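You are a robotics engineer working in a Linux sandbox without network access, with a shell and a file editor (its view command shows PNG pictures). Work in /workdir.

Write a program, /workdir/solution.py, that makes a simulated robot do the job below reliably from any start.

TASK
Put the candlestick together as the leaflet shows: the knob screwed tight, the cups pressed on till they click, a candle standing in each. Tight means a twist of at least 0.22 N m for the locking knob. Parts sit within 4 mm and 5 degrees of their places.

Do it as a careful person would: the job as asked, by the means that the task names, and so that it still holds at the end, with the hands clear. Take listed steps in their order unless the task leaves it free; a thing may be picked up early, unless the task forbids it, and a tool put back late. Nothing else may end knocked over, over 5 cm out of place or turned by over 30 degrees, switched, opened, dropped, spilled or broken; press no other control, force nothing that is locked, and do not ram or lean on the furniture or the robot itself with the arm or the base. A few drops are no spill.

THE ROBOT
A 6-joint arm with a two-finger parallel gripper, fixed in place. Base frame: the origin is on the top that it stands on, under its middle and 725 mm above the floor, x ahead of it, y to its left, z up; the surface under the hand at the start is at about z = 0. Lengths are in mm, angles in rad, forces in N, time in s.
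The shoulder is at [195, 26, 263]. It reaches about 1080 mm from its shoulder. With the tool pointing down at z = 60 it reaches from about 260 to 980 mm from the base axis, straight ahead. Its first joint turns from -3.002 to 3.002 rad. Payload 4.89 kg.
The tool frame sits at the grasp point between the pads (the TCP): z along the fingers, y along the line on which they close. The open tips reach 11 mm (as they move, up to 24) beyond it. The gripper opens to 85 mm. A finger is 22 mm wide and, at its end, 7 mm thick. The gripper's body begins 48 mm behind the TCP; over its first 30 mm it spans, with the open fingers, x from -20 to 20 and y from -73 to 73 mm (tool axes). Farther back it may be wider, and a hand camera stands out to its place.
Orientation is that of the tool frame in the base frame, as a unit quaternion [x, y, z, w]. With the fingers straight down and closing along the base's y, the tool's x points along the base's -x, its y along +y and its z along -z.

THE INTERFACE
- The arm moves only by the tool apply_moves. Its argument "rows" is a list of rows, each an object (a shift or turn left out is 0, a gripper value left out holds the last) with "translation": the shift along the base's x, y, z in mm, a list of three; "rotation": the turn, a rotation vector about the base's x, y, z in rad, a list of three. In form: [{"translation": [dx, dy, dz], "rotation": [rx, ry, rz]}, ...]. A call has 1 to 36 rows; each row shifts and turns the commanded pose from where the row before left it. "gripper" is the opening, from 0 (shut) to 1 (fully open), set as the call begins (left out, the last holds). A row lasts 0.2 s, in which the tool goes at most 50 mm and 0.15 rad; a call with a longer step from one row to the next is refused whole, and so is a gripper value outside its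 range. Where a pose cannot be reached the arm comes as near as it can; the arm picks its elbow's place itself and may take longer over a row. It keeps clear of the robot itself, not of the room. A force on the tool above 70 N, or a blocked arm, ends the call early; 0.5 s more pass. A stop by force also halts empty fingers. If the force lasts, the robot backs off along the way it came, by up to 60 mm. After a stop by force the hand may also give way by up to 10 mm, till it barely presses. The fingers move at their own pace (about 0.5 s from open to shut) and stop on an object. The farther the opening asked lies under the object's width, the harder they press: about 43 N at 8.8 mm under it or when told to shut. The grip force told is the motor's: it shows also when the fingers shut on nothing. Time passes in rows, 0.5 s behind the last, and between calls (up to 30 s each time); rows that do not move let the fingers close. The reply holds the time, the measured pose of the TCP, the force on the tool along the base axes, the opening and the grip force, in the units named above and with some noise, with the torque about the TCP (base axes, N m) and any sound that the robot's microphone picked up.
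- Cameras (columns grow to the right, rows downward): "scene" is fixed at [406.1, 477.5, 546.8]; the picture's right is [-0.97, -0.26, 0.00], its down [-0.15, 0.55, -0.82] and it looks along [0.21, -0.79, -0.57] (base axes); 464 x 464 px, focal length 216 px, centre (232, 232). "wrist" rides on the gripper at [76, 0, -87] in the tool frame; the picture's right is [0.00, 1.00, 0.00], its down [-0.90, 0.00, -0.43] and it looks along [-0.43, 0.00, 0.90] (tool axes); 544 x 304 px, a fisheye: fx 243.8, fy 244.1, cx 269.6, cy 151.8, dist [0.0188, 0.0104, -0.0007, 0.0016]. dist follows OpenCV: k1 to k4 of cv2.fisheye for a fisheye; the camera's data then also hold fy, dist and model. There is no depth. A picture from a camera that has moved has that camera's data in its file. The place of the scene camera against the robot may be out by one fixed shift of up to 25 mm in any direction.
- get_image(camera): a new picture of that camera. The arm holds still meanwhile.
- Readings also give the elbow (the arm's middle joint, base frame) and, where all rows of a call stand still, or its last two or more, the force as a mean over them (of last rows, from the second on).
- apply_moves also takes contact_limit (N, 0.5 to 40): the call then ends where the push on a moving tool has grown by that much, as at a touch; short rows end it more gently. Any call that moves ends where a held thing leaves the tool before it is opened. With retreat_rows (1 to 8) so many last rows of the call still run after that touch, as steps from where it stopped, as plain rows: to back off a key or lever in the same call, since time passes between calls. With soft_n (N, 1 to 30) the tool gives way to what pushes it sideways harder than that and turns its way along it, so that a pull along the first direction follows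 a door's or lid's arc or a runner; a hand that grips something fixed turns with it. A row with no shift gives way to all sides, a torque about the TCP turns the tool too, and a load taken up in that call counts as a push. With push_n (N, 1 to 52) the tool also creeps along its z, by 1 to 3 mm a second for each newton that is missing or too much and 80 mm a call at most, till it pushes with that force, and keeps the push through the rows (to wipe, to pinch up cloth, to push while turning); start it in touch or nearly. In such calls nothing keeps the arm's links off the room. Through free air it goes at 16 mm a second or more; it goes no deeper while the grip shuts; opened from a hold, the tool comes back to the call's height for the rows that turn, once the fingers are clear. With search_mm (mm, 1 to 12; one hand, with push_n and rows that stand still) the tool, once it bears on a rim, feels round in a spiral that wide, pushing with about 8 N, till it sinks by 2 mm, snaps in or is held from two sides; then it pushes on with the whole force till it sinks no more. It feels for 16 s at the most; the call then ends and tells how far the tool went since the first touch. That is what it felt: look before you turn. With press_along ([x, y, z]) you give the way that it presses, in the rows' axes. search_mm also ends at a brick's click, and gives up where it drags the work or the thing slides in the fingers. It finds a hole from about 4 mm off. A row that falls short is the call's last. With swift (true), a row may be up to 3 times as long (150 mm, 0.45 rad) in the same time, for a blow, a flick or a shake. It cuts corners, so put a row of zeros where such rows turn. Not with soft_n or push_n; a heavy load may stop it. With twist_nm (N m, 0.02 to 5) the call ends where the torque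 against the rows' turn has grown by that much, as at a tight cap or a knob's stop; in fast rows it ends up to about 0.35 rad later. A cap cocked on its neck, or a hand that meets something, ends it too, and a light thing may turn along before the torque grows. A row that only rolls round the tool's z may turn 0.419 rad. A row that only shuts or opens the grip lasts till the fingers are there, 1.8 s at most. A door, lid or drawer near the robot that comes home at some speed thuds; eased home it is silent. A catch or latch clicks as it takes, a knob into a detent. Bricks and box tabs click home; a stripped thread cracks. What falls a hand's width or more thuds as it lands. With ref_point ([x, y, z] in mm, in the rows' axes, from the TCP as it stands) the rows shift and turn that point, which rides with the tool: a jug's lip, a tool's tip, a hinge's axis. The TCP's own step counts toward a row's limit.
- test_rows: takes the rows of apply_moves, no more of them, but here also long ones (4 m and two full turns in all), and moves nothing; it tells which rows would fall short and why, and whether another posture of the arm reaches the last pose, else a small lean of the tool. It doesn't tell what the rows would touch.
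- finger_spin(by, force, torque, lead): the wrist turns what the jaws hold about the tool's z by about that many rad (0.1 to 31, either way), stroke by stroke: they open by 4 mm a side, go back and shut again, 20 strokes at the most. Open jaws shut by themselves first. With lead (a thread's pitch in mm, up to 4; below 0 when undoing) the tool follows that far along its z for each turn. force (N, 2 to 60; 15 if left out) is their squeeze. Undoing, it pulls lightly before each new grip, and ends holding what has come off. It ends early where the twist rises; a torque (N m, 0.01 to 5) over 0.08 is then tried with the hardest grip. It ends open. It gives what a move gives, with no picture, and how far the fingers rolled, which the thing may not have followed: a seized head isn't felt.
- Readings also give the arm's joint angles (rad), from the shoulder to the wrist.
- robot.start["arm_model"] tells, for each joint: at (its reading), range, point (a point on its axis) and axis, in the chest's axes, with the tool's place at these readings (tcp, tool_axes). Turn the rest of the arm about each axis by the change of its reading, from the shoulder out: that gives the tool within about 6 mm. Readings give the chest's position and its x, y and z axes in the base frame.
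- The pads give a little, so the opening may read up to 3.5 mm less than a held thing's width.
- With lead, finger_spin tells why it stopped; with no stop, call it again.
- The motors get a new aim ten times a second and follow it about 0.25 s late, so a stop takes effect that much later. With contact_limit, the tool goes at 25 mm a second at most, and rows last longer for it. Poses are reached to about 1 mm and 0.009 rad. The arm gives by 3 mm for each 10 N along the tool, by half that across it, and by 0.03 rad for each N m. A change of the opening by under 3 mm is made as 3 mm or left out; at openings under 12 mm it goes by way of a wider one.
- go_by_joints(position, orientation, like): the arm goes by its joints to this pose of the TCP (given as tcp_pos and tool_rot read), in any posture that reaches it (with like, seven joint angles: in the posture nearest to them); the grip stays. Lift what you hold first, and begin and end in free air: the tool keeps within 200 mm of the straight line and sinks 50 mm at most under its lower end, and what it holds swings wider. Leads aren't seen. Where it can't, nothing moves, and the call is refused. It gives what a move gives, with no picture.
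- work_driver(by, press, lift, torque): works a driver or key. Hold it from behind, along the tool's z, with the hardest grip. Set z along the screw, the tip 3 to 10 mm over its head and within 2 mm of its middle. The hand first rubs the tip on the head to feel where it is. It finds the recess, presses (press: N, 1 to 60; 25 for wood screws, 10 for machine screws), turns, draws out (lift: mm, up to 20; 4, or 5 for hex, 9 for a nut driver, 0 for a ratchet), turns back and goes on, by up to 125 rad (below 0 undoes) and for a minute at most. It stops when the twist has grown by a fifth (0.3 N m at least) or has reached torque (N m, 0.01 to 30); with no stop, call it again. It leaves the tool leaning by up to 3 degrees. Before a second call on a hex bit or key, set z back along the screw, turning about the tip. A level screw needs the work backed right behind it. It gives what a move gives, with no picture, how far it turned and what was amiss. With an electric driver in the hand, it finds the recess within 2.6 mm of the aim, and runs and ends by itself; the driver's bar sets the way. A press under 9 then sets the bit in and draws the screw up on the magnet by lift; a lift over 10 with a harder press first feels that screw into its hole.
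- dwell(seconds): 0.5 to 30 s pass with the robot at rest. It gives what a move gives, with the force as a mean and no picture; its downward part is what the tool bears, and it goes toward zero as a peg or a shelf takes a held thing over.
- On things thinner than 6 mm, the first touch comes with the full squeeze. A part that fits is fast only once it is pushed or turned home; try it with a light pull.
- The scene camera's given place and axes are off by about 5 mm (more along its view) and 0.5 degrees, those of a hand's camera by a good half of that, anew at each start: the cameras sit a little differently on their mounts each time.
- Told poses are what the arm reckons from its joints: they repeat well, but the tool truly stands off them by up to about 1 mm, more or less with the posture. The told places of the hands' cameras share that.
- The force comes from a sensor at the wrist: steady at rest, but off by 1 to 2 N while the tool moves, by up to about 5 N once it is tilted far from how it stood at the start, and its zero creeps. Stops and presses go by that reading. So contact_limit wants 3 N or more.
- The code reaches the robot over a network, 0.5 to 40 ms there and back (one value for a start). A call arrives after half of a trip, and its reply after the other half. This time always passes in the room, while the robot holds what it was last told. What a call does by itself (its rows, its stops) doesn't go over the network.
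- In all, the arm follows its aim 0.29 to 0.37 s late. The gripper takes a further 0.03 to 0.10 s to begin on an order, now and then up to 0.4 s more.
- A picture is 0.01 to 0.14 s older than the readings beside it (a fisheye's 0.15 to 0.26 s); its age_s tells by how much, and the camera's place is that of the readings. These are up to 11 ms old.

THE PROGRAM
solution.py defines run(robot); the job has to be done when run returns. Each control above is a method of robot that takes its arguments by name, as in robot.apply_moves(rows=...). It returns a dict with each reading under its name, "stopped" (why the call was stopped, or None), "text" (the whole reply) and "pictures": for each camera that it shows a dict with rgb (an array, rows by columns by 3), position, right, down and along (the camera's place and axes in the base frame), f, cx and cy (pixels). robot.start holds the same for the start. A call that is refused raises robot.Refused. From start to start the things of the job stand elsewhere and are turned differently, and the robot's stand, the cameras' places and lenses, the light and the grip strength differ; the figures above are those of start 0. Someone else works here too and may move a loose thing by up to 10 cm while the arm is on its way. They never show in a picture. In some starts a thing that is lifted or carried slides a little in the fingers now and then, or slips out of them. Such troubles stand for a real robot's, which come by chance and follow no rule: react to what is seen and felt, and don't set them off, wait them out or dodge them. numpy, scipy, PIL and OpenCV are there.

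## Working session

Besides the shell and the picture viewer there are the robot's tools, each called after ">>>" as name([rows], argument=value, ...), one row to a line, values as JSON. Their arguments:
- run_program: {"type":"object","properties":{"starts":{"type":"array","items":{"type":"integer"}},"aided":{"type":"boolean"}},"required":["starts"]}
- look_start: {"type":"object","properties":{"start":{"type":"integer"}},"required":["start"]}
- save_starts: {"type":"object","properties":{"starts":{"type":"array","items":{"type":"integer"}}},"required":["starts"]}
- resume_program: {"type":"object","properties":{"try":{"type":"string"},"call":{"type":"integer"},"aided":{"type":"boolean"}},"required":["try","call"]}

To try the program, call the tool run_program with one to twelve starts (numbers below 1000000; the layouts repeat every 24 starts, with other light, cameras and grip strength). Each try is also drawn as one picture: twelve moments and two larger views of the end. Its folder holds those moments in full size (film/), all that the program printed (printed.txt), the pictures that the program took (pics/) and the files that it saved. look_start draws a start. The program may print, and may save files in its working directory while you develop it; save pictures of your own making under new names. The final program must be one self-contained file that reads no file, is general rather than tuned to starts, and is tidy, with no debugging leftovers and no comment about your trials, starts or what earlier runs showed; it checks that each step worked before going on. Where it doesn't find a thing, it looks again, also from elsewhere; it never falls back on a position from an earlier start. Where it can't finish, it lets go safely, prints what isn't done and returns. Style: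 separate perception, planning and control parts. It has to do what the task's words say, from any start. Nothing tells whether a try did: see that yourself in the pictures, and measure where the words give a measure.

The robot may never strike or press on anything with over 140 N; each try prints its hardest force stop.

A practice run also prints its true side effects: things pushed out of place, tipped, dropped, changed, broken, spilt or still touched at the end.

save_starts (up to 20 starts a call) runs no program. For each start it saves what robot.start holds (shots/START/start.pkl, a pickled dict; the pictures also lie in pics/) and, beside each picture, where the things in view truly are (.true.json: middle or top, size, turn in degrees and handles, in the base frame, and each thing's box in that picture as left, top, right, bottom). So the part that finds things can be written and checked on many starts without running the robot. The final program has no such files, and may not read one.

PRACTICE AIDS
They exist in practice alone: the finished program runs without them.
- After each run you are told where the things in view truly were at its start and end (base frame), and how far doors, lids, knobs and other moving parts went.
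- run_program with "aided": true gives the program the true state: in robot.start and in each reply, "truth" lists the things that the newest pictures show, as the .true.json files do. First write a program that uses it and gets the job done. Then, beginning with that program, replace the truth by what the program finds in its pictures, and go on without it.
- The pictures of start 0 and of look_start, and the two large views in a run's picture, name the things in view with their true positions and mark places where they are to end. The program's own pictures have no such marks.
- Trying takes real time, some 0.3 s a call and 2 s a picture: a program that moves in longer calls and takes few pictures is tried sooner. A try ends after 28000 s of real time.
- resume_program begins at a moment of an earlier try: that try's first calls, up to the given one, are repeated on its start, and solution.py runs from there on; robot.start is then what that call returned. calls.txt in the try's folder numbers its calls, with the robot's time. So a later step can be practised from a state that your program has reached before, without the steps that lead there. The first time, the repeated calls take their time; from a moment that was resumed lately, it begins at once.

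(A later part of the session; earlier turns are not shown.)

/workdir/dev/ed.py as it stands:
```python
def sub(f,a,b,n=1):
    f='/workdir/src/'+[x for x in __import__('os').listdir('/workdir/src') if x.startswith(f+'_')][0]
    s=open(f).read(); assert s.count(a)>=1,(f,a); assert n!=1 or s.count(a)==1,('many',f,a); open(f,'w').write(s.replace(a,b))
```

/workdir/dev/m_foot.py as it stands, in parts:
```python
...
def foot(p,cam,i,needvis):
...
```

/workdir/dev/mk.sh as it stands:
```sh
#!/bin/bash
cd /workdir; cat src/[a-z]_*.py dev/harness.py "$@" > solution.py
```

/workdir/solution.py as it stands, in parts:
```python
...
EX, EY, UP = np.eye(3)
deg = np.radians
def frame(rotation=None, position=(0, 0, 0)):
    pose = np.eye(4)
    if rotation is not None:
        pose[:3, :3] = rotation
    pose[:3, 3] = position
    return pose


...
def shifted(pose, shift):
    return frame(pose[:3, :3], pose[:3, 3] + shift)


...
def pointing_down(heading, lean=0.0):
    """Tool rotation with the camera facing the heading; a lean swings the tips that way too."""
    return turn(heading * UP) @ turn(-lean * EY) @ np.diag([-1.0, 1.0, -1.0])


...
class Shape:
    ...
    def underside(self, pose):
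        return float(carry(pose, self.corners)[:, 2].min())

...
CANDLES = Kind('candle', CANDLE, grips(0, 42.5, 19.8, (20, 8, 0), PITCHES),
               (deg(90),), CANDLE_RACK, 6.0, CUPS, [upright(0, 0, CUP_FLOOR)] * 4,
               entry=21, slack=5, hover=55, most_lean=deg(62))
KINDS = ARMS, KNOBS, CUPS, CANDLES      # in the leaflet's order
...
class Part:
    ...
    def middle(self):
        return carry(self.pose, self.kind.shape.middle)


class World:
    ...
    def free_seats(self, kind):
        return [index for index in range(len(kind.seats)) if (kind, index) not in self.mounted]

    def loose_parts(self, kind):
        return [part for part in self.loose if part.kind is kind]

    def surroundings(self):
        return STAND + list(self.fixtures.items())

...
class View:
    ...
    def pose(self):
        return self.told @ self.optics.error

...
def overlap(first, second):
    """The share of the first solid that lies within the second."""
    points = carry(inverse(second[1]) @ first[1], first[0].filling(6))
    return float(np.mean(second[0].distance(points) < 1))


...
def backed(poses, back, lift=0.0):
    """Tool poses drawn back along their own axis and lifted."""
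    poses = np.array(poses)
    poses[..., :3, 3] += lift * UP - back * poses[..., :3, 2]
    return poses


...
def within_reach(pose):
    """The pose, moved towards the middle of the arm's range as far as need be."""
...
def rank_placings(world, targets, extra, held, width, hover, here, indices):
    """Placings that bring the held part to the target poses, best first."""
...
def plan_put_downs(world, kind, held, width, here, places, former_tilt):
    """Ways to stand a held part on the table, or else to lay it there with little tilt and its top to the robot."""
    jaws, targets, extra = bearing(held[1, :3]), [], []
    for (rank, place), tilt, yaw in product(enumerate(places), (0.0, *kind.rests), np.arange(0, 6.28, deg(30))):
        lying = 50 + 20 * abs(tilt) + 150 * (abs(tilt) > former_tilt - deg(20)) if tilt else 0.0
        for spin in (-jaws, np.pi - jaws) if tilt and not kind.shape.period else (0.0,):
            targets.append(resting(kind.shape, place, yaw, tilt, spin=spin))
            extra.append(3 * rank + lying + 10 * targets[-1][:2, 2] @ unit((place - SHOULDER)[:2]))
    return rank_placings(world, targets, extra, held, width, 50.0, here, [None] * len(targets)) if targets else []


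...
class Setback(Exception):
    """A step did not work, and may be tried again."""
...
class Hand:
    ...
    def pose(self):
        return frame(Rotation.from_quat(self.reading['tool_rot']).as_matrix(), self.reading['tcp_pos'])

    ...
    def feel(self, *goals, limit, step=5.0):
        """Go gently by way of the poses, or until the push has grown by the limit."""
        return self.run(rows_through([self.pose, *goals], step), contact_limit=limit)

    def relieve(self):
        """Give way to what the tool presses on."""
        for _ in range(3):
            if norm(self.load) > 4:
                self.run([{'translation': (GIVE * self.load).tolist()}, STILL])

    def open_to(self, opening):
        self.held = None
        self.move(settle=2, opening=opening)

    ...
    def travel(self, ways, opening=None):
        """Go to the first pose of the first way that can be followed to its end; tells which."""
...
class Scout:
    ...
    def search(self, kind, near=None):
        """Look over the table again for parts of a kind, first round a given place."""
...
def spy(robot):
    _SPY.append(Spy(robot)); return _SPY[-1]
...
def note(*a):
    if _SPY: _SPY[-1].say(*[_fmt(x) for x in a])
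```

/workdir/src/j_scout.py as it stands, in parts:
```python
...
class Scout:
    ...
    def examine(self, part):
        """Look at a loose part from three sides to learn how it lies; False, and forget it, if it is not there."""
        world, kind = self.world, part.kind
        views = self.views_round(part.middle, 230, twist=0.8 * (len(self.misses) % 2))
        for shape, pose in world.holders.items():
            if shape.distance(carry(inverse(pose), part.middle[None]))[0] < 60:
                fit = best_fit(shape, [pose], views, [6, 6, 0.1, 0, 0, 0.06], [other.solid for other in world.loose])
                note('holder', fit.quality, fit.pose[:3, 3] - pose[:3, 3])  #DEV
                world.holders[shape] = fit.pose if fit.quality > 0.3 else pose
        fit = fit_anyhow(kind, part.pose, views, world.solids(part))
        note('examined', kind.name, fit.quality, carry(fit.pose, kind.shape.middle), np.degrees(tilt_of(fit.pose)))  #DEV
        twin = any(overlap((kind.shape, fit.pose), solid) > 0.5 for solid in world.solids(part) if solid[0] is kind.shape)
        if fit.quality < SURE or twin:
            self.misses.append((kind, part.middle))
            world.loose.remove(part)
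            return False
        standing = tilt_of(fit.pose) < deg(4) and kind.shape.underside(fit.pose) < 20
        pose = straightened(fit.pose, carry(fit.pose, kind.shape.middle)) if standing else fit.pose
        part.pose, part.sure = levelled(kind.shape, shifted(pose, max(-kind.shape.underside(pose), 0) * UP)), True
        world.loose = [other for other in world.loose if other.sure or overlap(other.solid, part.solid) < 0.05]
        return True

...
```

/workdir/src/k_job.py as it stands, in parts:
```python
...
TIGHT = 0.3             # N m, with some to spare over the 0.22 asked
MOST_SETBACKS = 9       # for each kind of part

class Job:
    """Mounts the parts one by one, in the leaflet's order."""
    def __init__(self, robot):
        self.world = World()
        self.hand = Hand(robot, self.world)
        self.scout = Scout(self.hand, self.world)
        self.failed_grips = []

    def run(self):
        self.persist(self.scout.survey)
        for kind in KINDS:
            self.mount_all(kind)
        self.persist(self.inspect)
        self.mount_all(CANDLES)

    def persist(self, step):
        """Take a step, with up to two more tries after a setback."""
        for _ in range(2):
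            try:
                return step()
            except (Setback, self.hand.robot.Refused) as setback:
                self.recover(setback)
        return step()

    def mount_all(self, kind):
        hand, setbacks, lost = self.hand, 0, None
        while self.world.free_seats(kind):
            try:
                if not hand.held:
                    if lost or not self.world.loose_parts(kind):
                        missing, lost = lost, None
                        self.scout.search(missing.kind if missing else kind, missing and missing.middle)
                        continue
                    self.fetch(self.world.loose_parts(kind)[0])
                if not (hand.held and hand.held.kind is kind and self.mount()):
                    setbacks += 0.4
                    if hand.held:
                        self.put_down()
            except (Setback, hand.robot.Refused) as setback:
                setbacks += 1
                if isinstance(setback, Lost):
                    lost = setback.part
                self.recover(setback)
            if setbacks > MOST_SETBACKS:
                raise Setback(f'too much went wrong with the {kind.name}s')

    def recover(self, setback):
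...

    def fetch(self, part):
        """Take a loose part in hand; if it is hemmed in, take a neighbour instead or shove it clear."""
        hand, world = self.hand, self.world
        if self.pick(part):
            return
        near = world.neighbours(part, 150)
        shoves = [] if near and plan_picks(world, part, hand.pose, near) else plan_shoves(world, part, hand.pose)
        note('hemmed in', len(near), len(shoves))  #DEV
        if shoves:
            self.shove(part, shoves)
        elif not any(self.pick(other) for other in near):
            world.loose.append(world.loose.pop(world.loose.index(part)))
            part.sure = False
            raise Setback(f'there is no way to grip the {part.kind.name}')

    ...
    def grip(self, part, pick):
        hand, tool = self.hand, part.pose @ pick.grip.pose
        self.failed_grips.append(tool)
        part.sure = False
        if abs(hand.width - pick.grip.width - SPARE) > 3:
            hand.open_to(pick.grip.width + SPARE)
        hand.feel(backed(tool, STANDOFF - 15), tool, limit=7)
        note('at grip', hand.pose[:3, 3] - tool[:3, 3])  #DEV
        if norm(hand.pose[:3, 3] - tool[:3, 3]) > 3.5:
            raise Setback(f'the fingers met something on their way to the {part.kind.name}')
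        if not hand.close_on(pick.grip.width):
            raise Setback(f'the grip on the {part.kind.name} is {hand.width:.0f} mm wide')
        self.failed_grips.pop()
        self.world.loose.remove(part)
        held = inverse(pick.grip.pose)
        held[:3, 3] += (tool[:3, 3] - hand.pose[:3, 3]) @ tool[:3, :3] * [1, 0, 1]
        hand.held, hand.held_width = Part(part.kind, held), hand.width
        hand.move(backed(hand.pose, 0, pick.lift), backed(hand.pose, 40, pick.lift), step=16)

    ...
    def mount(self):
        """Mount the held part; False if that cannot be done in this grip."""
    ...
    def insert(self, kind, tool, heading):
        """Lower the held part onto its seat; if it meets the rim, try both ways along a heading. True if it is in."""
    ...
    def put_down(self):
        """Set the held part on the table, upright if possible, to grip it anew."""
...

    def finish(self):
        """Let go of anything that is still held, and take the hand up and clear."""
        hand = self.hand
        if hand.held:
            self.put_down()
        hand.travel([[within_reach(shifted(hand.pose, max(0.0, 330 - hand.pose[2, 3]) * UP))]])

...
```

```bash
cd /workdir; python3 - <<'E'
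import sys; sys.path.insert(0,'dev')
from ed import sub
s=open('src/k_job.py').read()
a=s.index('        self.failed_grips = []'); b=s.index('    def fetch(self, part):')
s=s[:a]+'''        self.failed_grips = []
        self.entangled = False      # True after a setback, until the hand has come clear
        self.missing = None         # a part that has to be looked for

    def run(self):
        self.persist(self.scout.survey, 'the table could not be surveyed')
        for kind in KINDS:
            self.mount_all(kind)
        self.persist(self.inspect, 'the candlestick could not be checked')
        self.mount_all(CANDLES)

    def attempt(self, step, *arguments):
        """Take a step, after coming clear of the last setback; False if it meets with a new one."""
        try:
            if self.entangled:
                self.entangled = False
                self.come_clear()
            step(*arguments)
        except (Setback, self.hand.robot.Refused) as setback:
            print(f'Setback: {setback}.')
            note('SETBACK', setback)  #DEV
            self.entangled = True
            if isinstance(setback, Lost):
                self.missing = setback.part
        return not self.entangled

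    def persist(self, step, failure):
        if not any(self.attempt(step) for _ in range(3)):
            raise Setback(failure)

    def come_clear(self):
        hand = self.hand
        hand.relieve()
        if not hand.held:
            hand.open_to(min(hand.width + 12, 55))
        if hand.pose[2, 3] < 200:
            hand.feel(backed(hand.pose, 0, 25 * bool(hand.held)), limit=15)
            hand.feel(backed(hand.pose, 50), limit=15)

    def mount_all(self, kind):
        patience = PATIENCE
        while self.world.free_seats(kind):
            if patience <= 0:
                raise Setback(f'too much went wrong with the {kind.name}s')
            patience -= 1 if self.attempt(self.advance, kind) else 2

    def advance(self, kind):
        """Do the next thing for this kind: search, or fetch a part and mount it or put it down better."""
        hand, loose = self.hand, self.world.loose_parts(kind)
        if self.missing:
            part, self.missing = self.missing, None
            self.scout.search(part.kind, part.middle)
        elif not hand.held and not loose:
            self.scout.search(kind)
        elif not hand.held:
            self.fetch(loose[0])
        if hand.held and not self.mount():
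            self.put_down()

'''+s[b:]
s=s.replace("MOST_SETBACKS = 9       # for each kind of part","PATIENCE = 36           # steps for each kind of part; one that fails counts twice")
a=s.index('    def finish(self):')
s=s[:a]+'''    def withdraw(self):
        """Set down anything that is still held, and take the hand up and clear."""
        hand = self.hand
        if hand.held:
            self.put_down()
        hand.travel([[within_reach(shifted(hand.pose, max(height - hand.pose[2, 3], 0) * UP))] for height in (330, 260)])

    def finish(self):
        self.persist(self.withdraw, 'the hand could not be taken clear')

    def left_to_do(self):
        return [f'{len(self.world.free_seats(kind))} {kind.name}(s)' for kind in KINDS if self.world.free_seats(kind)]


def run(robot):
    robot = spy(robot)  #DEV
    job = Job(robot)
    for step in (job.run, job.finish):
        try:
            step()
        except Exception as error:      # whatever it is, the hand should still let go and come clear
            print(f'Stopped: {error}.')
            import traceback; traceback.print_exc()  #DEV
    left = job.left_to_do()
    print(f'Not mounted: {", ".join(left)}.' if left else 'The candlestick is put together.')
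'''
open('src/k_job.py','w').write(s)
sub('c','''    def surroundings(self):''','''    def forget(self, *parts):
        self.loose = [part for part in self.loose if part not in parts]

    def surroundings(self):''')
sub('j','''            world.loose.remove(part)
            return False''','''            world.forget(part)
            return False''')
sub('j','''        world.loose = [other for other in world.loose if other.sure or overlap(other.solid, part.solid) < 0.05]
''','''        world.forget(*[other for other in world.loose if not other.sure and overlap(other.solid, part.solid) > 0.05])
        if part not in world.loose:
            world.loose.insert(0, part)
''')
sub('j','''            world.loose.remove(part)
            world.mounted''','''            world.forget(part)
            world.mounted''')
sub('k','''        self.world.loose.remove(part)
''','''        self.world.forget(part)
''')
sub('k','''            world.loose.append(world.loose.pop(world.loose.index(part)))
''','''            world.forget(part)
            world.loose.append(part)
''')
sub('h','''    """Ways to stand a held part on the table, or else to lay it there with little tilt and its top to the robot."""''',
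'''    """Ways to put a held part on the table: standing, lying with its top to the robot, or just as it hangs."""''')
sub('h','''    return rank_placings(world, targets, extra, held, width, 50.0, here, [None] * len(targets)) if targets else []''',
'''    for place, yaw in product(places, np.arange(0, 6.28, deg(60))):
        hanging = frame(pointing_down(yaw), place) @ held
        targets.append(shifted(hanging, -kind.shape.underside(hanging) * UP))
        extra.append(400.0)
    return rank_placings(world, targets, extra, held, width, 50.0, here, [None] * len(targets)) if targets else []''')
E
grep -n "loose.remove\|loose.index" src/*.py
cat > dev/survey_only.py <<'E'


def run(robot):
    robot = spy(robot)
    job = Job(robot)
    job.persist(job.scout.survey, 'x')
    print(robot.last['time'], job.world.foot[:2,3].round(), [(p.kind.name, p.middle.round()[:2].tolist(), p.sure) for p in job.world.loose if not p.sure], len(job.world.loose), len(job.world.holders), len(job.world.fixtures))
E
dev/mk.sh dev/survey_only.py; python3 -c "exec(open('solution.py').read())"
```

```text
(no output)
```

>>> run_program(starts=[485,141,494,511,510,521,533,487])

```text
start 485: the program ran to its end; ended at 32 s after 25 calls; force stops 0; side effects: none; picture: runs/025_start485/film.png
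truly, at the start (base frame, mm): candlestick foot middle [292.0, -449.0, 57.0], turned 4.0 degrees; candlestick arm middle [300.0, -131.0, 40.0], turned -6.0 degrees; taper candle middle [379.0, -581.0, 54.0], turned -92.0 degrees; candlestick arm middle [295.0, -173.0, 40.0], turned -6.0 degrees; taper candle middle [377.0, -631.0, 54.0], turned -92.0 degrees; candlestick arm middle [291.0, -214.0, 40.0], turned -6.0 degrees; taper candle middle [376.0, -681.0, 54.0], turned -92.0 degrees; candlestick arm middle [287.0, -256.0, 40.0], turned -6.0 degrees; taper candle middle [375.0, -731.0, 54.0], turned -92.0 degrees; candle cup middle [272.0, -765.0, 18.0], turned 21.0 degrees; candle cup middle [98.0, -570.0, 18.0], turned 159.0 degrees; candle cup middle [118.0, -468.0, 18.0], turned 109.0 degrees; candle cup middle [189.0, -821.0, 17.0], turned 64.0 degrees; locking knob middle [330.0, -5.0, 20.0], turned 84.0 degrees
truly, at the end (base frame, mm): candlestick foot middle [292.0, -449.0, 57.0], turned 4.0 degrees; candlestick arm middle [300.0, -131.0, 40.0], turned -6.0 degrees; taper candle middle [379.0, -581.0, 54.0], turned -92.0 degrees; candlestick arm middle [295.0, -173.0, 40.0], turned -6.0 degrees; taper candle middle [377.0, -631.0, 54.0], turned -92.0 degrees; candlestick arm middle [291.0, -214.0, 40.0], turned -6.0 degrees; taper candle middle [376.0, -681.0, 54.0], turned -92.0 degrees; candlestick arm middle [287.0, -256.0, 40.0], turned -6.0 degrees; taper candle middle [375.0, -731.0, 54.0], turned -92.0 degrees; candle cup middle [272.0, -765.0, 18.0], turned 21.0 degrees; candle cup middle [98.0, -570.0, 18.0], turned 159.0 degrees; candle cup middle [118.0, -468.0, 18.0], turned 109.0 degrees; candle cup middle [189.0, -821.0, 17.0],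 turned 64.0 degrees; locking knob middle [330.0, -5.0, 20.0], turned 84.0 degrees; arm holder middle [293.0, -193.0, 11.0], turned -96.0 degrees; leaflet middle [495.0, -327.0, 133.0], turned -90.0 degrees
32.1 [ 291. -449.] [('cup', [270.0, -764.0], False), ('cup', [189.0, -816.0], False)] 13 3 3

start 141: the program ran to its end; ended at 33 s after 25 calls; force stops 0; side effects: none; picture: runs/025_start141/film.png
truly, at the start (base frame, mm): candlestick foot middle [347.0, -346.0, 57.0], turned -176.0 degrees; candlestick arm middle [341.0, -12.0, 40.0], turned 17.0 degrees; taper candle middle [342.0, -548.0, 54.0], turned -82.0 degrees; candlestick arm middle [353.0, -52.0, 40.0], turned 17.0 degrees; taper candle middle [350.0, -598.0, 54.0], turned -82.0 degrees; candlestick arm middle [365.0, -93.0, 40.0], turned 17.0 degrees; taper candle middle [357.0, -647.0, 54.0], turned -82.0 degrees; candlestick arm middle [377.0, -133.0, 40.0], turned 17.0 degrees; taper candle middle [364.0, -696.0, 54.0], turned -82.0 degrees; candle cup middle [461.0, -740.0, 18.0], turned 85.0 degrees; candle cup middle [125.0, -299.0, 18.0], turned 176.0 degrees; candle cup middle [491.0, -656.0, 18.0], turned 138.0 degrees; candle cup middle [177.0, -480.0, 32.0], turned -73.0 degrees; locking knob middle [207.0, -196.0, 20.0], turned 111.0 degrees; cup holder middle [174.0, -589.0, 12.0], turned -97.0 degrees
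truly, at the end (base frame, mm): candlestick foot middle [347.0, -346.0, 57.0], turned -176.0 degrees; candlestick arm middle [341.0, -12.0, 40.0], turned 17.0 degrees; taper candle middle [342.0, -548.0, 54.0], turned -82.0 degrees; candlestick arm middle [353.0, -52.0, 40.0], turned 17.0 degrees; taper candle middle [350.0, -598.0, 54.0], turned -82.0 degrees; candlestick arm middle [365.0, -93.0, 40.0], turned 17.0 degrees; taper candle middle [357.0, -647.0, 54.0], turned -82.0 degrees; candlestick arm middle [377.0, -133.0, 40.0], turned 17.0 degrees; taper candle middle [364.0, -696.0, 54.0], turned -82.0 degrees; candle cup middle [461.0, -740.0, 18.0], turned 85.0 degrees; candle cup middle [125.0, -299.0, 18.0], turned 176.0 degrees; candle cup middle [491.0, -656.0, 18.0], turned 138.0 degrees; candle cup middle [177.0, -480.0, 32.0], turned -73.0 degrees; locking knob middle [207.0, -196.0, 20.0], turned 111.0 degrees; arm holder middle [359.0, -73.0, 11.0], turned -73.0 degrees; leaflet middle [578.0, -394.0, 133.0], turned -94.0 degrees
33.0 [ 347. -345.] [('candle', [365.0, -693.0], False)] 13 3 3

start 494: the program ran to its end; ended at 32 s after 25 calls; force stops 0; side effects: none; picture: runs/025_start494/film.png
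truly, at the start (base frame, mm): candlestick foot middle [150.0, -425.0, 57.0], turned -81.0 degrees; candlestick arm middle [354.0, -139.0, 40.0], turned -11.0 degrees; taper candle middle [363.0, -505.0, 54.0], turned -104.0 degrees; candlestick arm middle [345.0, -180.0, 40.0], turned -11.0 degrees; taper candle middle [351.0, -554.0, 54.0], turned -104.0 degrees; candlestick arm middle [337.0, -221.0, 40.0], turned -11.0 degrees; taper candle middle [339.0, -602.0, 54.0], turned -104.0 degrees; candlestick arm middle [329.0, -262.0, 40.0], turned -11.0 degrees; taper candle middle [327.0, -651.0, 54.0], turned -104.0 degrees; candle cup middle [248.0, -820.0, 18.0], turned -9.0 degrees; candle cup middle [132.0, -705.0, 18.0], turned 72.0 degrees; candle cup middle [196.0, -549.0, 32.0], turned -101.0 degrees; candle cup middle [182.0, -818.0, 18.0], turned 32.0 degrees; locking knob middle [204.0, -298.0, 20.0], turned 102.0 degrees; cup holder middle [213.0, -656.0, 12.0], turned -87.0 degrees
truly, at the end (base frame, mm): candlestick foot middle [150.0, -425.0, 57.0], turned -81.0 degrees; candlestick arm middle [354.0, -139.0, 40.0], turned -11.0 degrees; taper candle middle [363.0, -505.0, 54.0], turned -104.0 degrees; candlestick arm middle [345.0, -180.0, 40.0], turned -11.0 degrees; taper candle middle [351.0, -554.0, 54.0], turned -104.0 degrees; candlestick arm middle [337.0, -221.0, 40.0], turned -11.0 degrees; taper candle middle [339.0, -602.0, 54.0], turned -104.0 degrees; candlestick arm middle [329.0, -262.0, 40.0], turned -11.0 degrees; taper candle middle [327.0, -651.0, 54.0], turned -104.0 degrees; candle cup middle [248.0, -820.0, 18.0], turned -9.0 degrees; candle cup middle [132.0, -705.0, 18.0], turned 72.0 degrees; candle cup middle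 [196.0, -549.0, 32.0], turned -101.0 degrees; candle cup middle [182.0, -818.0, 18.0], turned 32.0 degrees; locking knob middle [204.0, -298.0, 20.0], turned 102.0 degrees; arm holder middle [341.0, -201.0, 11.0], turned -101.0 degrees; candle holder middle [345.0, -578.0, 14.0], turned -104.0 degrees
31.6 [ 150. -424.] [('arm', [316.0, -259.0], False), ('arm', [325.0, -214.0], False)] 13 3 3

start 511: the program ran to its end; ended at 30 s after 25 calls; force stops 0; side effects: none; picture: runs/025_start511/film.png
truly, at the start (base frame, mm): candlestick foot middle [328.0, -365.0, 57.0], turned -126.0 degrees; candlestick arm middle [361.0, -89.0, 40.0], turned -16.0 degrees; taper candle middle [402.0, -549.0, 54.0], turned -89.0 degrees; candlestick arm middle [350.0, -130.0, 40.0], turned -16.0 degrees; taper candle middle [403.0, -599.0, 54.0], turned -89.0 degrees; candlestick arm middle [339.0, -170.0, 40.0], turned -16.0 degrees; taper candle middle [404.0, -649.0, 54.0], turned -89.0 degrees; candlestick arm middle [327.0, -210.0, 40.0], turned -16.0 degrees; taper candle middle [405.0, -699.0, 54.0], turned -89.0 degrees; candle cup middle [107.0, -605.0, 18.0], turned -88.0 degrees; candle cup middle [89.0, -348.0, 18.0], turned -89.0 degrees; candle cup middle [184.0, -758.0, 18.0], turned -23.0 degrees; candle cup middle [370.0, -764.0, 18.0], turned 83.0 degrees; locking knob middle [155.0, -391.0, 20.0], turned 66.0 degrees; cup holder middle [215.0, -610.0, 12.0], turned -90.0 degrees
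truly, at the end (base frame, mm): candlestick foot middle [328.0, -365.0, 57.0], turned -126.0 degrees; candlestick arm middle [361.0, -89.0, 40.0], turned -16.0 degrees; taper candle middle [402.0, -549.0, 54.0], turned -89.0 degrees; candlestick arm middle [350.0, -130.0, 40.0], turned -16.0 degrees; taper candle middle [403.0, -599.0, 54.0], turned -89.0 degrees; candlestick arm middle [339.0, -170.0, 40.0], turned -16.0 degrees; taper candle middle [404.0, -649.0, 54.0], turned -89.0 degrees; candlestick arm middle [327.0, -210.0, 40.0], turned -16.0 degrees; taper candle middle [405.0, -699.0, 54.0], turned -89.0 degrees; candle cup middle [107.0, -605.0, 18.0], turned -88.0 degrees; candle cup middle [89.0, -348.0, 18.0], turned -89.0 degrees; candle cup middle [184.0, -758.0, 18.0], turned -23.0 degrees; candle cup middle [370.0, -764.0, 18.0], turned 83.0 degrees; locking knob middle [155.0, -391.0, 20.0], turned 66.0 degrees; arm holder middle [344.0, -150.0, 11.0], turned -106.0 degrees; leaflet middle [573.0, -339.0, 133.0], turned -89.0 degrees
29.6 [ 327. -365.] [('cup', [369.0, -768.0], False)] 13 3 3

start 510: the program ran to its end; ended at 34 s after 25 calls; force stops 0; side effects: none; picture: runs/025_start510/film.png
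truly, at the start (base frame, mm): candlestick foot middle [599.0, 138.0, 57.0], turned 34.0 degrees; candlestick arm middle [759.0, 376.0, 40.0], turned -12.0 degrees; taper candle middle [479.0, -63.0, 54.0], turned -147.0 degrees; candlestick arm middle [750.0, 335.0, 40.0], turned -12.0 degrees; taper candle middle [437.0, -90.0, 54.0], turned -147.0 degrees; candlestick arm middle [741.0, 294.0, 40.0], turned -12.0 degrees; taper candle middle [395.0, -117.0, 54.0], turned -147.0 degrees; candlestick arm middle [732.0, 253.0, 40.0], turned -12.0 degrees; taper candle middle [353.0, -144.0, 54.0], turned -147.0 degrees; candle cup middle [317.0, 71.0, 18.0], turned 27.0 degrees; candle cup middle [236.0, -143.0, 18.0], turned 104.0 degrees; candle cup middle [430.0, 117.0, 18.0], turned 43.0 degrees; candle cup middle [432.0, -240.0, 18.0], turned 20.0 degrees; locking knob middle [477.0, 236.0, 20.0], turned 166.0 degrees
truly, at the end (base frame, mm): candlestick foot middle [599.0, 138.0, 57.0], turned 34.0 degrees; candlestick arm middle [759.0, 376.0, 40.0], turned -12.0 degrees; taper candle middle [479.0, -63.0, 54.0], turned -147.0 degrees; candlestick arm middle [750.0, 335.0, 40.0], turned -12.0 degrees; taper candle middle [437.0, -90.0, 54.0], turned -147.0 degrees; candlestick arm middle [741.0, 294.0, 40.0], turned -12.0 degrees; taper candle middle [395.0, -117.0, 54.0], turned -147.0 degrees; candlestick arm middle [732.0, 253.0, 40.0], turned -12.0 degrees; taper candle middle [353.0, -144.0, 54.0], turned -147.0 degrees; candle cup middle [317.0, 71.0, 18.0], turned 27.0 degrees; candle cup middle [236.0, -143.0, 18.0], turned 104.0 degrees; candle cup middle [430.0, 117.0, 18.0], turned 43.0 degrees; candle cup middle [432.0, -240.0, 18.0],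 turned 20.0 degrees; locking knob middle [477.0, 236.0, 20.0], turned 166.0 degrees; arm holder middle [745.0, 315.0, 11.0], turned -102.0 degrees; leaflet middle [729.0, -86.0, 133.0], turned -124.0 degrees
34.0 [599. 138.] [('cup', [319.0, 70.0], False)] 13 3 3

start 521: the program ran to its end; ended at 31 s after 25 calls; force stops 0; side effects: none; picture: runs/025_start521/film.png
truly, at the start (base frame, mm): candlestick foot middle [220.0, -399.0, 57.0], turned -87.0 degrees; candlestick arm middle [337.0, -131.0, 40.0], turned -35.0 degrees; taper candle middle [328.0, -611.0, 54.0], turned -100.0 degrees; candlestick arm middle [313.0, -165.0, 40.0], turned -35.0 degrees; taper candle middle [319.0, -660.0, 54.0], turned -100.0 degrees; candlestick arm middle [289.0, -200.0, 40.0], turned -35.0 degrees; taper candle middle [310.0, -709.0, 54.0], turned -100.0 degrees; candlestick arm middle [264.0, -234.0, 40.0], turned -35.0 degrees; taper candle middle [300.0, -759.0, 54.0], turned -100.0 degrees; candle cup middle [416.0, -588.0, 18.0], turned 109.0 degrees; candle cup middle [242.0, -517.0, 18.0], turned 28.0 degrees; candle cup middle [76.0, -531.0, 18.0], turned -32.0 degrees; candle cup middle [112.0, -741.0, 18.0], turned -21.0 degrees; locking knob middle [40.0, -459.0, 20.0], turned -91.0 degrees
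truly, at the end (base frame, mm): candlestick foot middle [220.0, -399.0, 57.0], turned -87.0 degrees; candlestick arm middle [337.0, -131.0, 40.0], turned -35.0 degrees; taper candle middle [328.0, -611.0, 54.0], turned -100.0 degrees; candlestick arm middle [313.0, -165.0, 40.0], turned -35.0 degrees; taper candle middle [319.0, -660.0, 54.0], turned -100.0 degrees; candlestick arm middle [289.0, -200.0, 40.0], turned -35.0 degrees; taper candle middle [310.0, -709.0, 54.0], turned -100.0 degrees; candlestick arm middle [264.0, -234.0, 40.0], turned -35.0 degrees; taper candle middle [300.0, -759.0, 54.0], turned -100.0 degrees; candle cup middle [416.0, -588.0, 18.0], turned 109.0 degrees; candle cup middle [242.0, -517.0, 18.0], turned 28.0 degrees; candle cup middle [76.0, -531.0, 18.0], turned -32.0 degrees; candle cup middle [112.0, -741.0, 18.0], turned -21.0 degrees; locking knob middle [40.0, -459.0, 20.0], turned -91.0 degrees; arm holder middle [300.0, -182.0, 11.0], turned -125.0 degrees; leaflet middle [544.0, -281.0, 133.0], turned -82.0 degrees
31.4 [ 221. -399.] [] 13 3 3

start 533: the program ran to its end; ended at 31 s after 25 calls; force stops 0; side effects: none; picture: runs/025_start533/film.png
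truly, at the start (base frame, mm): candlestick foot middle [292.0, -449.0, 57.0], turned 4.0 degrees; candlestick arm middle [300.0, -131.0, 40.0], turned -6.0 degrees; taper candle middle [379.0, -581.0, 54.0], turned -92.0 degrees; candlestick arm middle [295.0, -173.0, 40.0], turned -6.0 degrees; taper candle middle [377.0, -631.0, 54.0], turned -92.0 degrees; candlestick arm middle [291.0, -214.0, 40.0], turned -6.0 degrees; taper candle middle [376.0, -681.0, 54.0], turned -92.0 degrees; candlestick arm middle [287.0, -256.0, 40.0], turned -6.0 degrees; taper candle middle [375.0, -731.0, 54.0], turned -92.0 degrees; candle cup middle [272.0, -765.0, 18.0], turned 21.0 degrees; candle cup middle [98.0, -570.0, 18.0], turned 159.0 degrees; candle cup middle [118.0, -468.0, 18.0], turned 109.0 degrees; candle cup middle [188.0, -821.0, 17.0], turned 64.0 degrees; locking knob middle [330.0, -5.0, 20.0], turned 84.0 degrees; cup holder middle [233.0, -692.0, 12.0], turned -97.0 degrees
truly, at the end (base frame, mm): candlestick foot middle [292.0, -449.0, 57.0], turned 4.0 degrees; candlestick arm middle [300.0, -131.0, 40.0], turned -6.0 degrees; taper candle middle [379.0, -581.0, 54.0], turned -92.0 degrees; candlestick arm middle [295.0, -173.0, 40.0], turned -6.0 degrees; taper candle middle [377.0, -631.0, 54.0], turned -92.0 degrees; candlestick arm middle [291.0, -214.0, 40.0], turned -6.0 degrees; taper candle middle [376.0, -681.0, 54.0], turned -92.0 degrees; candlestick arm middle [287.0, -256.0, 40.0], turned -6.0 degrees; taper candle middle [375.0, -731.0, 54.0], turned -92.0 degrees; candle cup middle [272.0, -765.0, 18.0], turned 21.0 degrees; candle cup middle [98.0, -570.0, 18.0], turned 159.0 degrees; candle cup middle [118.0, -468.0, 18.0],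 turned 109.0 degrees; candle cup middle [188.0, -821.0, 17.0], turned 64.0 degrees; locking knob middle [330.0, -5.0, 20.0], turned 84.0 degrees; arm holder middle [293.0, -194.0, 11.0], turned -96.0 degrees; leaflet middle [495.0, -327.0, 133.0], turned -90.0 degrees
31.0 [ 291. -450.] [('cup', [189.0, -817.0], False)] 13 3 3

start 487: the program ran to its end; ended at 31 s after 25 calls; force stops 0; side effects: none; picture: runs/025_start487/film.png
truly, at the start (base frame, mm): candlestick foot middle [327.0, -365.0, 57.0], turned -126.0 degrees; candlestick arm middle [361.0, -89.0, 40.0], turned -16.0 degrees; taper candle middle [402.0, -549.0, 54.0], turned -89.0 degrees; candlestick arm middle [350.0, -130.0, 40.0], turned -16.0 degrees; taper candle middle [403.0, -599.0, 54.0], turned -89.0 degrees; candlestick arm middle [339.0, -170.0, 40.0], turned -16.0 degrees; taper candle middle [404.0, -649.0, 54.0], turned -89.0 degrees; candlestick arm middle [327.0, -211.0, 40.0], turned -16.0 degrees; taper candle middle [404.0, -699.0, 54.0], turned -89.0 degrees; candle cup middle [107.0, -605.0, 18.0], turned -88.0 degrees; candle cup middle [89.0, -348.0, 18.0], turned -89.0 degrees; candle cup middle [184.0, -758.0, 18.0], turned -23.0 degrees; candle cup middle [370.0, -764.0, 18.0], turned 83.0 degrees; locking knob middle [155.0, -391.0, 20.0], turned 66.0 degrees
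truly, at the end (base frame, mm): candlestick foot middle [327.0, -365.0, 57.0], turned -126.0 degrees; candlestick arm middle [361.0, -89.0, 40.0], turned -16.0 degrees; taper candle middle [402.0, -549.0, 54.0], turned -89.0 degrees; candlestick arm middle [350.0, -130.0, 40.0], turned -16.0 degrees; taper candle middle [403.0, -599.0, 54.0], turned -89.0 degrees; candlestick arm middle [339.0, -170.0, 40.0], turned -16.0 degrees; taper candle middle [404.0, -649.0, 54.0], turned -89.0 degrees; candlestick arm middle [327.0, -211.0, 40.0], turned -16.0 degrees; taper candle middle [404.0, -699.0, 54.0], turned -89.0 degrees; candle cup middle [107.0, -605.0, 18.0], turned -88.0 degrees; candle cup middle [89.0, -348.0, 18.0], turned -89.0 degrees; candle cup middle [184.0, -758.0, 18.0], turned -23.0 degrees; candle cup middle [370.0, -764.0, 18.0], turned 83.0 degrees; locking knob middle [155.0, -391.0, 20.0], turned 66.0 degrees; arm holder middle [344.0, -150.0, 11.0], turned -106.0 degrees; leaflet middle [572.0, -339.0, 133.0], turned -89.0 degrees
31.0 [ 328. -365.] [] 13 3 2
```

```bash
cd /workdir; dev/mk.sh
```

```text
(no output)
```

>>> run_program(starts=[221,232,228,223,219,237,238,231])

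```text
start 221: the program ran to its end; ended at 534 s after 301 calls; force stops 0; side effects: none; picture: runs/026_start221/film.png
truly, at the start (base frame, mm): candlestick foot middle [292.0, -449.0, 57.0], turned 4.0 degrees; candlestick arm middle [300.0, -131.0, 40.0], turned -6.0 degrees; taper candle middle [379.0, -581.0, 54.0], turned -92.0 degrees; candlestick arm middle [295.0, -173.0, 40.0], turned -6.0 degrees; taper candle middle [377.0, -631.0, 54.0], turned -92.0 degrees; candlestick arm middle [291.0, -214.0, 40.0], turned -6.0 degrees; taper candle middle [376.0, -681.0, 54.0], turned -92.0 degrees; candlestick arm middle [287.0, -256.0, 40.0], turned -6.0 degrees; taper candle middle [375.0, -731.0, 54.0], turned -92.0 degrees; candle cup middle [272.0, -765.0, 18.0], turned 21.0 degrees; candle cup middle [98.0, -570.0, 18.0], turned 159.0 degrees; candle cup middle [118.0, -468.0, 18.0], turned 109.0 degrees; candle cup middle [188.0, -821.0, 17.0], turned 64.0 degrees; locking knob middle [330.0, -5.0, 20.0], turned 84.0 degrees
truly, at the end (base frame, mm): candlestick foot middle [292.0, -449.0, 57.0], turned 4.0 degrees; candlestick arm middle [287.0, -385.0, 86.0], turned 94.0 degrees; taper candle middle [401.0, -444.0, 165.0], turned -87.0 degrees; candlestick arm middle [227.0, -454.0, 86.0], turned -176.0 degrees; taper candle middle [284.0, -341.0, 165.0], turned -88.0 degrees; candlestick arm middle [297.0, -514.0, 85.0], turned -86.0 degrees; taper candle middle [182.0, -457.0, 166.0], turned -103.0 degrees; candlestick arm middle [356.0, -446.0, 85.0], turned 3.0 degrees; taper candle middle [300.0, -559.0, 165.0], turned -86.0 degrees; candle cup middle [300.0, -559.0, 119.0], turned 71.0 degrees; candle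 cup middle [401.0, -444.0, 120.0], turned -137.0 degrees; candle cup middle [183.0, -457.0, 120.0], turned 129.0 degrees; candle cup middle [284.0, -341.0, 120.0], turned -22.0 degrees; locking knob middle [292.0, -449.0, 122.0], turned 69.0 degrees; leaflet middle [495.0, -327.0, 133.0], turned -90.0 degrees; candle holder middle [377.0, -656.0, 14.0], turned -92.0 degrees
The candlestick is put together.

start 232: the program ran to its end; ended at 547 s after 297 calls; force stops 0; side effects: none; picture: runs/026_start232/film.png
truly, at the start (base frame, mm): candlestick foot middle [312.0, -255.0, 57.0], turned -90.0 degrees; candlestick arm middle [413.0, 6.0, 40.0], turned 3.0 degrees; taper candle middle [407.0, -472.0, 54.0], turned -106.0 degrees; candlestick arm middle [415.0, -36.0, 40.0], turned 3.0 degrees; taper candle middle [394.0, -520.0, 54.0], turned -106.0 degrees; candlestick arm middle [417.0, -78.0, 40.0], turned 3.0 degrees; taper candle middle [380.0, -568.0, 54.0], turned -106.0 degrees; candlestick arm middle [419.0, -120.0, 40.0], turned 3.0 degrees; taper candle middle [367.0, -616.0, 54.0], turned -106.0 degrees; candle cup middle [226.0, -722.0, 18.0], turned 171.0 degrees; candle cup middle [214.0, -419.0, 18.0], turned -96.0 degrees; candle cup middle [446.0, -400.0, 18.0], turned 3.0 degrees; candle cup middle [149.0, -557.0, 18.0], turned -159.0 degrees; locking knob middle [154.0, -250.0, 20.0], turned -155.0 degrees; leaflet middle [616.0, -288.0, 133.0], turned -93.0 degrees; candle holder middle [387.0, -544.0, 14.0], turned -106.0 degrees
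truly, at the end (base frame, mm): candlestick foot middle [312.0, -255.0, 57.0], turned -90.0 degrees; candlestick arm middle [313.0, -191.0, 85.0], turned 89.0 degrees; taper candle middle [422.0, -256.0, 166.0], turned -91.0 degrees; candlestick arm middle [248.0, -254.0, 85.0], turned 179.0 degrees; taper candle middle [312.0, -364.0, 166.0], turned -106.0 degrees; candlestick arm middle [312.0, -320.0, 86.0], turned -90.0 degrees; taper candle middle [203.0, -254.0, 165.0], turned -173.0 degrees; candlestick arm middle [377.0, -256.0, 86.0], turned -1.0 degrees; taper candle middle [314.0, -146.0, 165.0], turned -90.0 degrees; candle cup middle [314.0, -146.0, 120.0], turned -41.0 degrees; candle cup middle [421.0, -257.0, 120.0], turned -36.0 degrees; candle cup middle [312.0, -365.0, 120.0], turned -55.0 degrees; candle cup middle [203.0, -254.0, 120.0], turned -100.0 degrees; locking knob middle [312.0, -255.0, 122.0], turned -90.0 degrees; leaflet middle [616.0, -288.0, 133.0], turned -93.0 degrees; arm holder middle [416.0, -57.0, 11.0], turned -87.0 degrees
The candlestick is put together.

start 228: the program ran to its end; ended at 596 s after 339 calls; force stops 0; side effects: none; picture: runs/026_start228/film.png
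truly, at the start (base frame, mm): candlestick foot middle [196.0, -582.0, 57.0], turned 67.0 degrees; candlestick arm middle [211.0, -873.0, 40.0], turned 166.0 degrees; taper candle middle [169.0, -372.0, 54.0], turned 82.0 degrees; candlestick arm middle [221.0, -832.0, 40.0], turned 166.0 degrees; taper candle middle [176.0, -323.0, 54.0], turned 82.0 degrees; candlestick arm middle [231.0, -791.0, 40.0], turned 166.0 degrees; taper candle middle [183.0, -273.0, 54.0], turned 82.0 degrees; candlestick arm middle [241.0, -750.0, 40.0], turned 166.0 degrees; taper candle middle [190.0, -224.0, 54.0], turned 82.0 degrees; candle cup middle [365.0, -264.0, 18.0], turned 2.0 degrees; candle cup middle [81.0, -242.0, 18.0], turned 120.0 degrees; candle cup middle [187.0, -135.0, 18.0], turned 171.0 degrees; candle cup middle [345.0, -387.0, 18.0], turned -90.0 degrees; locking knob middle [350.0, -464.0, 20.0], turned 73.0 degrees; leaflet middle [-19.0, -661.0, 133.0], turned 89.0 degrees; arm holder middle [226.0, -812.0, 11.0], turned 76.0 degrees
truly, at the end (base frame, mm): candlestick foot middle [196.0, -581.0, 57.0], turned 67.0 degrees; candlestick arm middle [222.0, -521.0, 86.0], turned 67.0 degrees; taper candle middle [96.0, -539.0, 165.0], turned 69.0 degrees; candlestick arm middle [256.0, -606.0, 86.0], turned -23.0 degrees; taper candle middle [240.0, -480.0, 166.0], turned 89.0 degrees; candlestick arm middle [172.0, -641.0, 86.0], turned -113.0 degrees; taper candle middle [155.0, -682.0, 165.0], turned 83.0 degrees; candlestick arm middle [137.0, -556.0, 85.0], turned 158.0 degrees; taper candle middle [296.0, -623.0, 166.0], turned 89.0 degrees; candle cup middle [96.0, -539.0, 120.0], turned -41.0 degrees; candle cup middle [297.0, -623.0, 120.0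], turned 111.0 degrees; candle cup middle [239.0, -481.0, 120.0], turned 133.0 degrees; candle cup middle [155.0, -682.0, 120.0], turned -84.0 degrees; locking knob middle [196.0, -581.0, 122.0], turned 85.0 degrees; leaflet middle [-19.0, -661.0, 133.0], turned 89.0 degrees; arm holder middle [226.0, -812.0, 11.0], turned 76.0 degrees
Setback: the cup is not where it was.
The candlestick is put together.

start 223: the program ran to its end; ended at 475 s after 262 calls; force stops 0; side effects: none; picture: runs/026_start223/film.png
truly, at the start (base frame, mm): candlestick foot middle [328.0, -365.0, 57.0], turned -126.0 degrees; candlestick arm middle [361.0, -89.0, 40.0], turned -16.0 degrees; taper candle middle [402.0, -549.0, 54.0], turned -89.0 degrees; candlestick arm middle [350.0, -130.0, 40.0], turned -16.0 degrees; taper candle middle [403.0, -599.0, 54.0], turned -89.0 degrees; candlestick arm middle [339.0, -170.0, 40.0], turned -16.0 degrees; taper candle middle [404.0, -649.0, 54.0], turned -89.0 degrees; candlestick arm middle [327.0, -210.0, 40.0], turned -16.0 degrees; taper candle middle [405.0, -699.0, 54.0], turned -89.0 degrees; candle cup middle [107.0, -605.0, 18.0], turned -88.0 degrees; candle cup middle [89.0, -348.0, 18.0], turned -89.0 degrees; candle cup middle [184.0, -758.0, 18.0], turned -23.0 degrees; candle cup middle [370.0, -764.0, 18.0], turned 83.0 degrees; locking knob middle [155.0, -391.0, 20.0], turned 66.0 degrees; leaflet middle [573.0, -339.0, 133.0], turned -89.0 degrees; arm holder middle [344.0, -150.0, 11.0], turned -106.0 degrees
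truly, at the end (base frame, mm): candlestick foot middle [327.0, -364.0, 57.0], turned -125.0 degrees; candlestick arm middle [274.0, -327.0, 86.0], turned 145.0 degrees; taper candle middle [392.0, -276.0, 165.0], turned -80.0 degrees; candlestick arm middle [290.0, -417.0, 86.0], turned -125.0 degrees; taper candle middle [416.0, -429.0, 165.0], turned -79.0 degrees; candlestick arm middle [365.0, -312.0, 85.0], turned 54.0 degrees; taper candle middle [265.0, -454.0, 166.0], turned -94.0 degrees; candlestick arm middle [380.0, -402.0, 85.0], turned -36.0 degrees; taper candle middle [238.0, -302.0, 166.0], turned -95.0 degrees; candle cup middle [265.0, -454.0, 120.0], turned -94.0 degrees; candle cup middle [238.0, -302.0, 120.0], turned -64.0 degrees; candle cup middle [391.0, -276.0, 120.0], turned 92.0 degrees; candle cup middle [416.0, -429.0, 120.0], turned 152.0 degrees; locking knob middle [328.0, -364.0, 122.0], turned -108.0 degrees; leaflet middle [573.0, -339.0, 133.0], turned -89.0 degrees; arm holder middle [343.0, -151.0, 11.0], turned -105.0 degrees
The candlestick is put together.

start 219: the program ran to its end; ended at 480 s after 266 calls; force stops 0; side effects: none; picture: runs/026_start219/film.png
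truly, at the start (base frame, mm): candlestick foot middle [360.0, -388.0, 57.0], turned 145.0 degrees; candlestick arm middle [343.0, -82.0, 40.0], turned 2.0 degrees; taper candle middle [349.0, -573.0, 54.0], turned -71.0 degrees; candlestick arm middle [344.0, -124.0, 40.0], turned 2.0 degrees; taper candle middle [365.0, -620.0, 54.0], turned -71.0 degrees; candlestick arm middle [345.0, -166.0, 40.0], turned 2.0 degrees; taper candle middle [381.0, -667.0, 54.0], turned -71.0 degrees; candlestick arm middle [346.0, -208.0, 40.0], turned 2.0 degrees; taper candle middle [397.0, -714.0, 54.0], turned -71.0 degrees; candle cup middle [171.0, -676.0, 18.0], turned -10.0 degrees; candle cup middle [241.0, -690.0, 32.0], turned 129.0 degrees; candle cup middle [181.0, -519.0, 18.0], turned 54.0 degrees; candle cup middle [180.0, -772.0, 18.0], turned -136.0 degrees; locking knob middle [202.0, -351.0, 20.0], turned 40.0 degrees
truly, at the end (base frame, mm): candlestick foot middle [361.0, -388.0, 57.0], turned 145.0 degrees; candlestick arm middle [308.0, -350.0, 86.0], turned 145.0 degrees; taper candle middle [298.0, -478.0, 165.0], turned -76.0 degrees; candlestick arm middle [324.0, -440.0, 85.0], turned -125.0 degrees; taper candle middle [450.0, -450.0, 166.0], turned -61.0 degrees; candlestick arm middle [398.0, -335.0, 86.0], turned 55.0 degrees; taper candle middle [272.0, -325.0, 165.0], turned -76.0 degrees; candlestick arm middle [414.0, -425.0, 86.0], turned -35.0 degrees; taper candle middle [424.0, -299.0, 166.0], turned -46.0 degrees; candle cup middle [450.0, -450.0, 120.0], turned 90.0 degrees; candle cup middle [298.0, -477.0, 120.0], turned 108.0 degrees; candle cup middle [272.0, -325.0, 120.0], turned 48.0 degrees; candle cup middle [424.0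, -299.0, 120.0], turned -21.0 degrees; locking knob middle [361.0, -388.0, 122.0], turned -169.0 degrees; leaflet middle [600.0, -496.0, 133.0], turned -88.0 degrees; arm holder middle [344.0, -145.0, 11.0], turned -88.0 degrees
The candlestick is put together.

start 237: the program ran to its end; ended at 561 s after 317 calls; force stops 0; side effects: none; picture: runs/026_start237/film.png
truly, at the start (base frame, mm): candlestick foot middle [347.0, -345.0, 57.0], turned -176.0 degrees; candlestick arm middle [341.0, -12.0, 40.0], turned 17.0 degrees; taper candle middle [342.0, -548.0, 54.0], turned -82.0 degrees; candlestick arm middle [353.0, -52.0, 40.0], turned 17.0 degrees; taper candle middle [350.0, -597.0, 54.0], turned -82.0 degrees; candlestick arm middle [365.0, -92.0, 40.0], turned 17.0 degrees; taper candle middle [357.0, -647.0, 54.0], turned -82.0 degrees; candlestick arm middle [377.0, -133.0, 40.0], turned 17.0 degrees; taper candle middle [364.0, -696.0, 54.0], turned -82.0 degrees; candle cup middle [461.0, -740.0, 18.0], turned 85.0 degrees; candle cup middle [125.0, -299.0, 18.0], turned 176.0 degrees; candle cup middle [491.0, -656.0, 18.0], turned 138.0 degrees; candle cup middle [177.0, -480.0, 32.0], turned -73.0 degrees; locking knob middle [207.0, -196.0, 20.0], turned 111.0 degrees; cup holder middle [174.0, -589.0, 12.0], turned -97.0 degrees; candle holder middle [353.0, -622.0, 14.0], turned -82.0 degrees
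truly, at the end (base frame, mm): candlestick foot middle [347.0, -345.0, 57.0], turned -176.0 degrees; candlestick arm middle [343.0, -281.0, 86.0], turned 94.0 degrees; taper candle middle [356.0, -455.0, 165.0], turned -78.0 degrees; candlestick arm middle [283.0, -351.0, 86.0], turned -175.0 degrees; taper candle middle [457.0, -339.0, 165.0], turned -63.0 degrees; candlestick arm middle [352.0, -410.0, 85.0], turned -86.0 degrees; taper candle middle [238.0, -355.0, 166.0], turned -92.0 degrees; candlestick arm middle [412.0, -341.0, 85.0], turned 3.0 degrees; taper candle middle [340.0, -236.0, 166.0], turned -63.0 degrees; candle cup middle [356.0, -455.0, 120.0], turned 45.0 degrees; candle cup middle [456.0, -339.0, 120.0], turned -106.0 degrees; candle cup middle [238.0, -354.0, 120.0], turned 56.0 degrees; candle cup middle [340.0, -236.0, 120.0], turned -39.0 degrees; locking knob middle [347.0, -345.0, 122.0], turned 84.0 degrees; leaflet middle [578.0, -394.0, 133.0], turned -94.0 degrees; candle holder middle [353.0, -622.0, 14.0], turned -82.0 degrees
The candlestick is put together.

start 238: the program ran to its end; ended at 471 s after 262 calls; force stops 0; side effects: none; picture: runs/026_start238/film.png
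truly, at the start (base frame, mm): candlestick foot middle [617.0, -121.0, 57.0], turned -19.0 degrees; candlestick arm middle [873.0, -371.0, 40.0], turned -93.0 degrees; taper candle middle [358.0, -404.0, 54.0], turned 164.0 degrees; candlestick arm middle [831.0, -368.0, 40.0], turned -93.0 degrees; taper candle middle [310.0, -391.0, 54.0], turned 164.0 degrees; candlestick arm middle [789.0, -366.0, 40.0], turned -93.0 degrees; taper candle middle [262.0, -377.0, 54.0], turned 164.0 degrees; candlestick arm middle [747.0, -364.0, 40.0], turned -93.0 degrees; taper candle middle [214.0, -364.0, 54.0], turned 164.0 degrees; candle cup middle [439.0, -357.0, 18.0], turned -141.0 degrees; candle cup middle [119.0, -261.0, 18.0], turned 88.0 degrees; candle cup middle [299.0, -119.0, 18.0], turned 155.0 degrees; candle cup middle [372.0, -157.0, 18.0], turned 15.0 degrees; locking knob middle [577.0, -363.0, 20.0], turned -3.0 degrees; candle holder middle [286.0, -384.0, 14.0], turned 164.0 degrees; cup holder middle [290.0, -215.0, 12.0], turned 180.0 degrees
truly, at the end (base frame, mm): candlestick foot middle [616.0, -121.0, 57.0], turned -19.0 degrees; candlestick arm middle [555.0, -100.0, 86.0], turned 161.0 degrees; taper candle middle [514.0, -86.0, 165.0], turned -155.0 degrees; candlestick arm middle [639.0, -60.0, 86.0], turned 69.0 degrees; taper candle middle [654.0, -19.0, 165.0], turned -140.0 degrees; candlestick arm middle [677.0, -143.0, 86.0], turned -20.0 degrees; taper candle middle [719.0, -159.0, 165.0], turned -140.0 degrees; candlestick arm middle [595.0, -182.0, 86.0], turned -109.0 degrees; taper candle middle [581.0, -224.0, 166.0], turned -140.0 degrees; candle cup middle [581.0, -224.0, 120.0], turned -71.0 degrees; candle cup middle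 [513.0, -86.0, 120.0], turned -97.0 degrees; candle cup middle [654.0, -19.0, 120.0], turned -121.0 degrees; candle cup middle [719.0, -158.0, 120.0], turned 41.0 degrees; locking knob middle [616.0, -121.0, 122.0], turned 7.0 degrees
The candlestick is put together.

start 231: the program ran to its end; ended at 495 s after 272 calls; force stops 0; side effects: none; picture: runs/026_start231/film.png
truly, at the start (base frame, mm): candlestick foot middle [554.0, -349.0, 57.0], turned -9.0 degrees; candlestick arm middle [849.0, -327.0, 40.0], turned -110.0 degrees; taper candle middle [258.0, -350.0, 54.0], turned 178.0 degrees; candlestick arm middle [810.0, -312.0, 40.0], turned -110.0 degrees; taper candle middle [208.0, -348.0, 54.0], turned 178.0 degrees; candlestick arm middle [770.0, -298.0, 40.0], turned -110.0 degrees; taper candle middle [158.0, -346.0, 54.0], turned 178.0 degrees; candlestick arm middle [731.0, -283.0, 40.0], turned -110.0 degrees; taper candle middle [108.0, -344.0, 54.0], turned 178.0 degrees; candle cup middle [420.0, -193.0, 18.0], turned -80.0 degrees; candle cup middle [92.0, -450.0, 18.0], turned -45.0 degrees; candle cup middle [253.0, -188.0, 18.0], turned -62.0 degrees; candle cup middle [382.0, -351.0, 18.0], turned -43.0 degrees; locking knob middle [536.0, -182.0, 20.0], turned -163.0 degrees; leaflet middle [380.0, -610.0, 133.0], turned -176.0 degrees; candle holder middle [183.0, -347.0, 14.0], turned 178.0 degrees
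truly, at the end (base frame, mm): candlestick foot middle [553.0, -349.0, 57.0], turned -9.0 degrees; candlestick arm middle [563.0, -286.0, 85.0], turned 81.0 degrees; taper candle middle [662.0, -366.0, 165.0], turned -147.0 degrees; candlestick arm middle [617.0, -359.0, 85.0], turned -9.0 degrees; taper candle middle [570.0, -242.0, 165.0], turned -132.0 degrees; candlestick arm middle [489.0, -339.0, 86.0], turned 171.0 degrees; taper candle middle [446.0, -333.0, 166.0], turned -147.0 degrees; candlestick arm middle [543.0, -413.0, 86.0], turned -99.0 degrees; taper candle middle [536.0, -457.0, 166.0], turned -132.0 degrees; candle cup middle [536.0, -457.0, 120.0], turned -119.0 degrees; candle cup middle [570.0, -242.0, 120.0], turned -8.0 degrees; candle cup middle [661.0, -366.0, 120.0], turned 34.0 degrees; candle cup middle [446.0, -333.0, 120.0], turned -52.0 degrees; locking knob middle [553.0, -349.0, 122.0], turned 171.0 degrees; leaflet middle [380.0, -610.0, 133.0], turned -176.0 degrees; arm holder middle [790.0, -304.0, 11.0], turned 160.0 degrees
The candlestick is put together.
```

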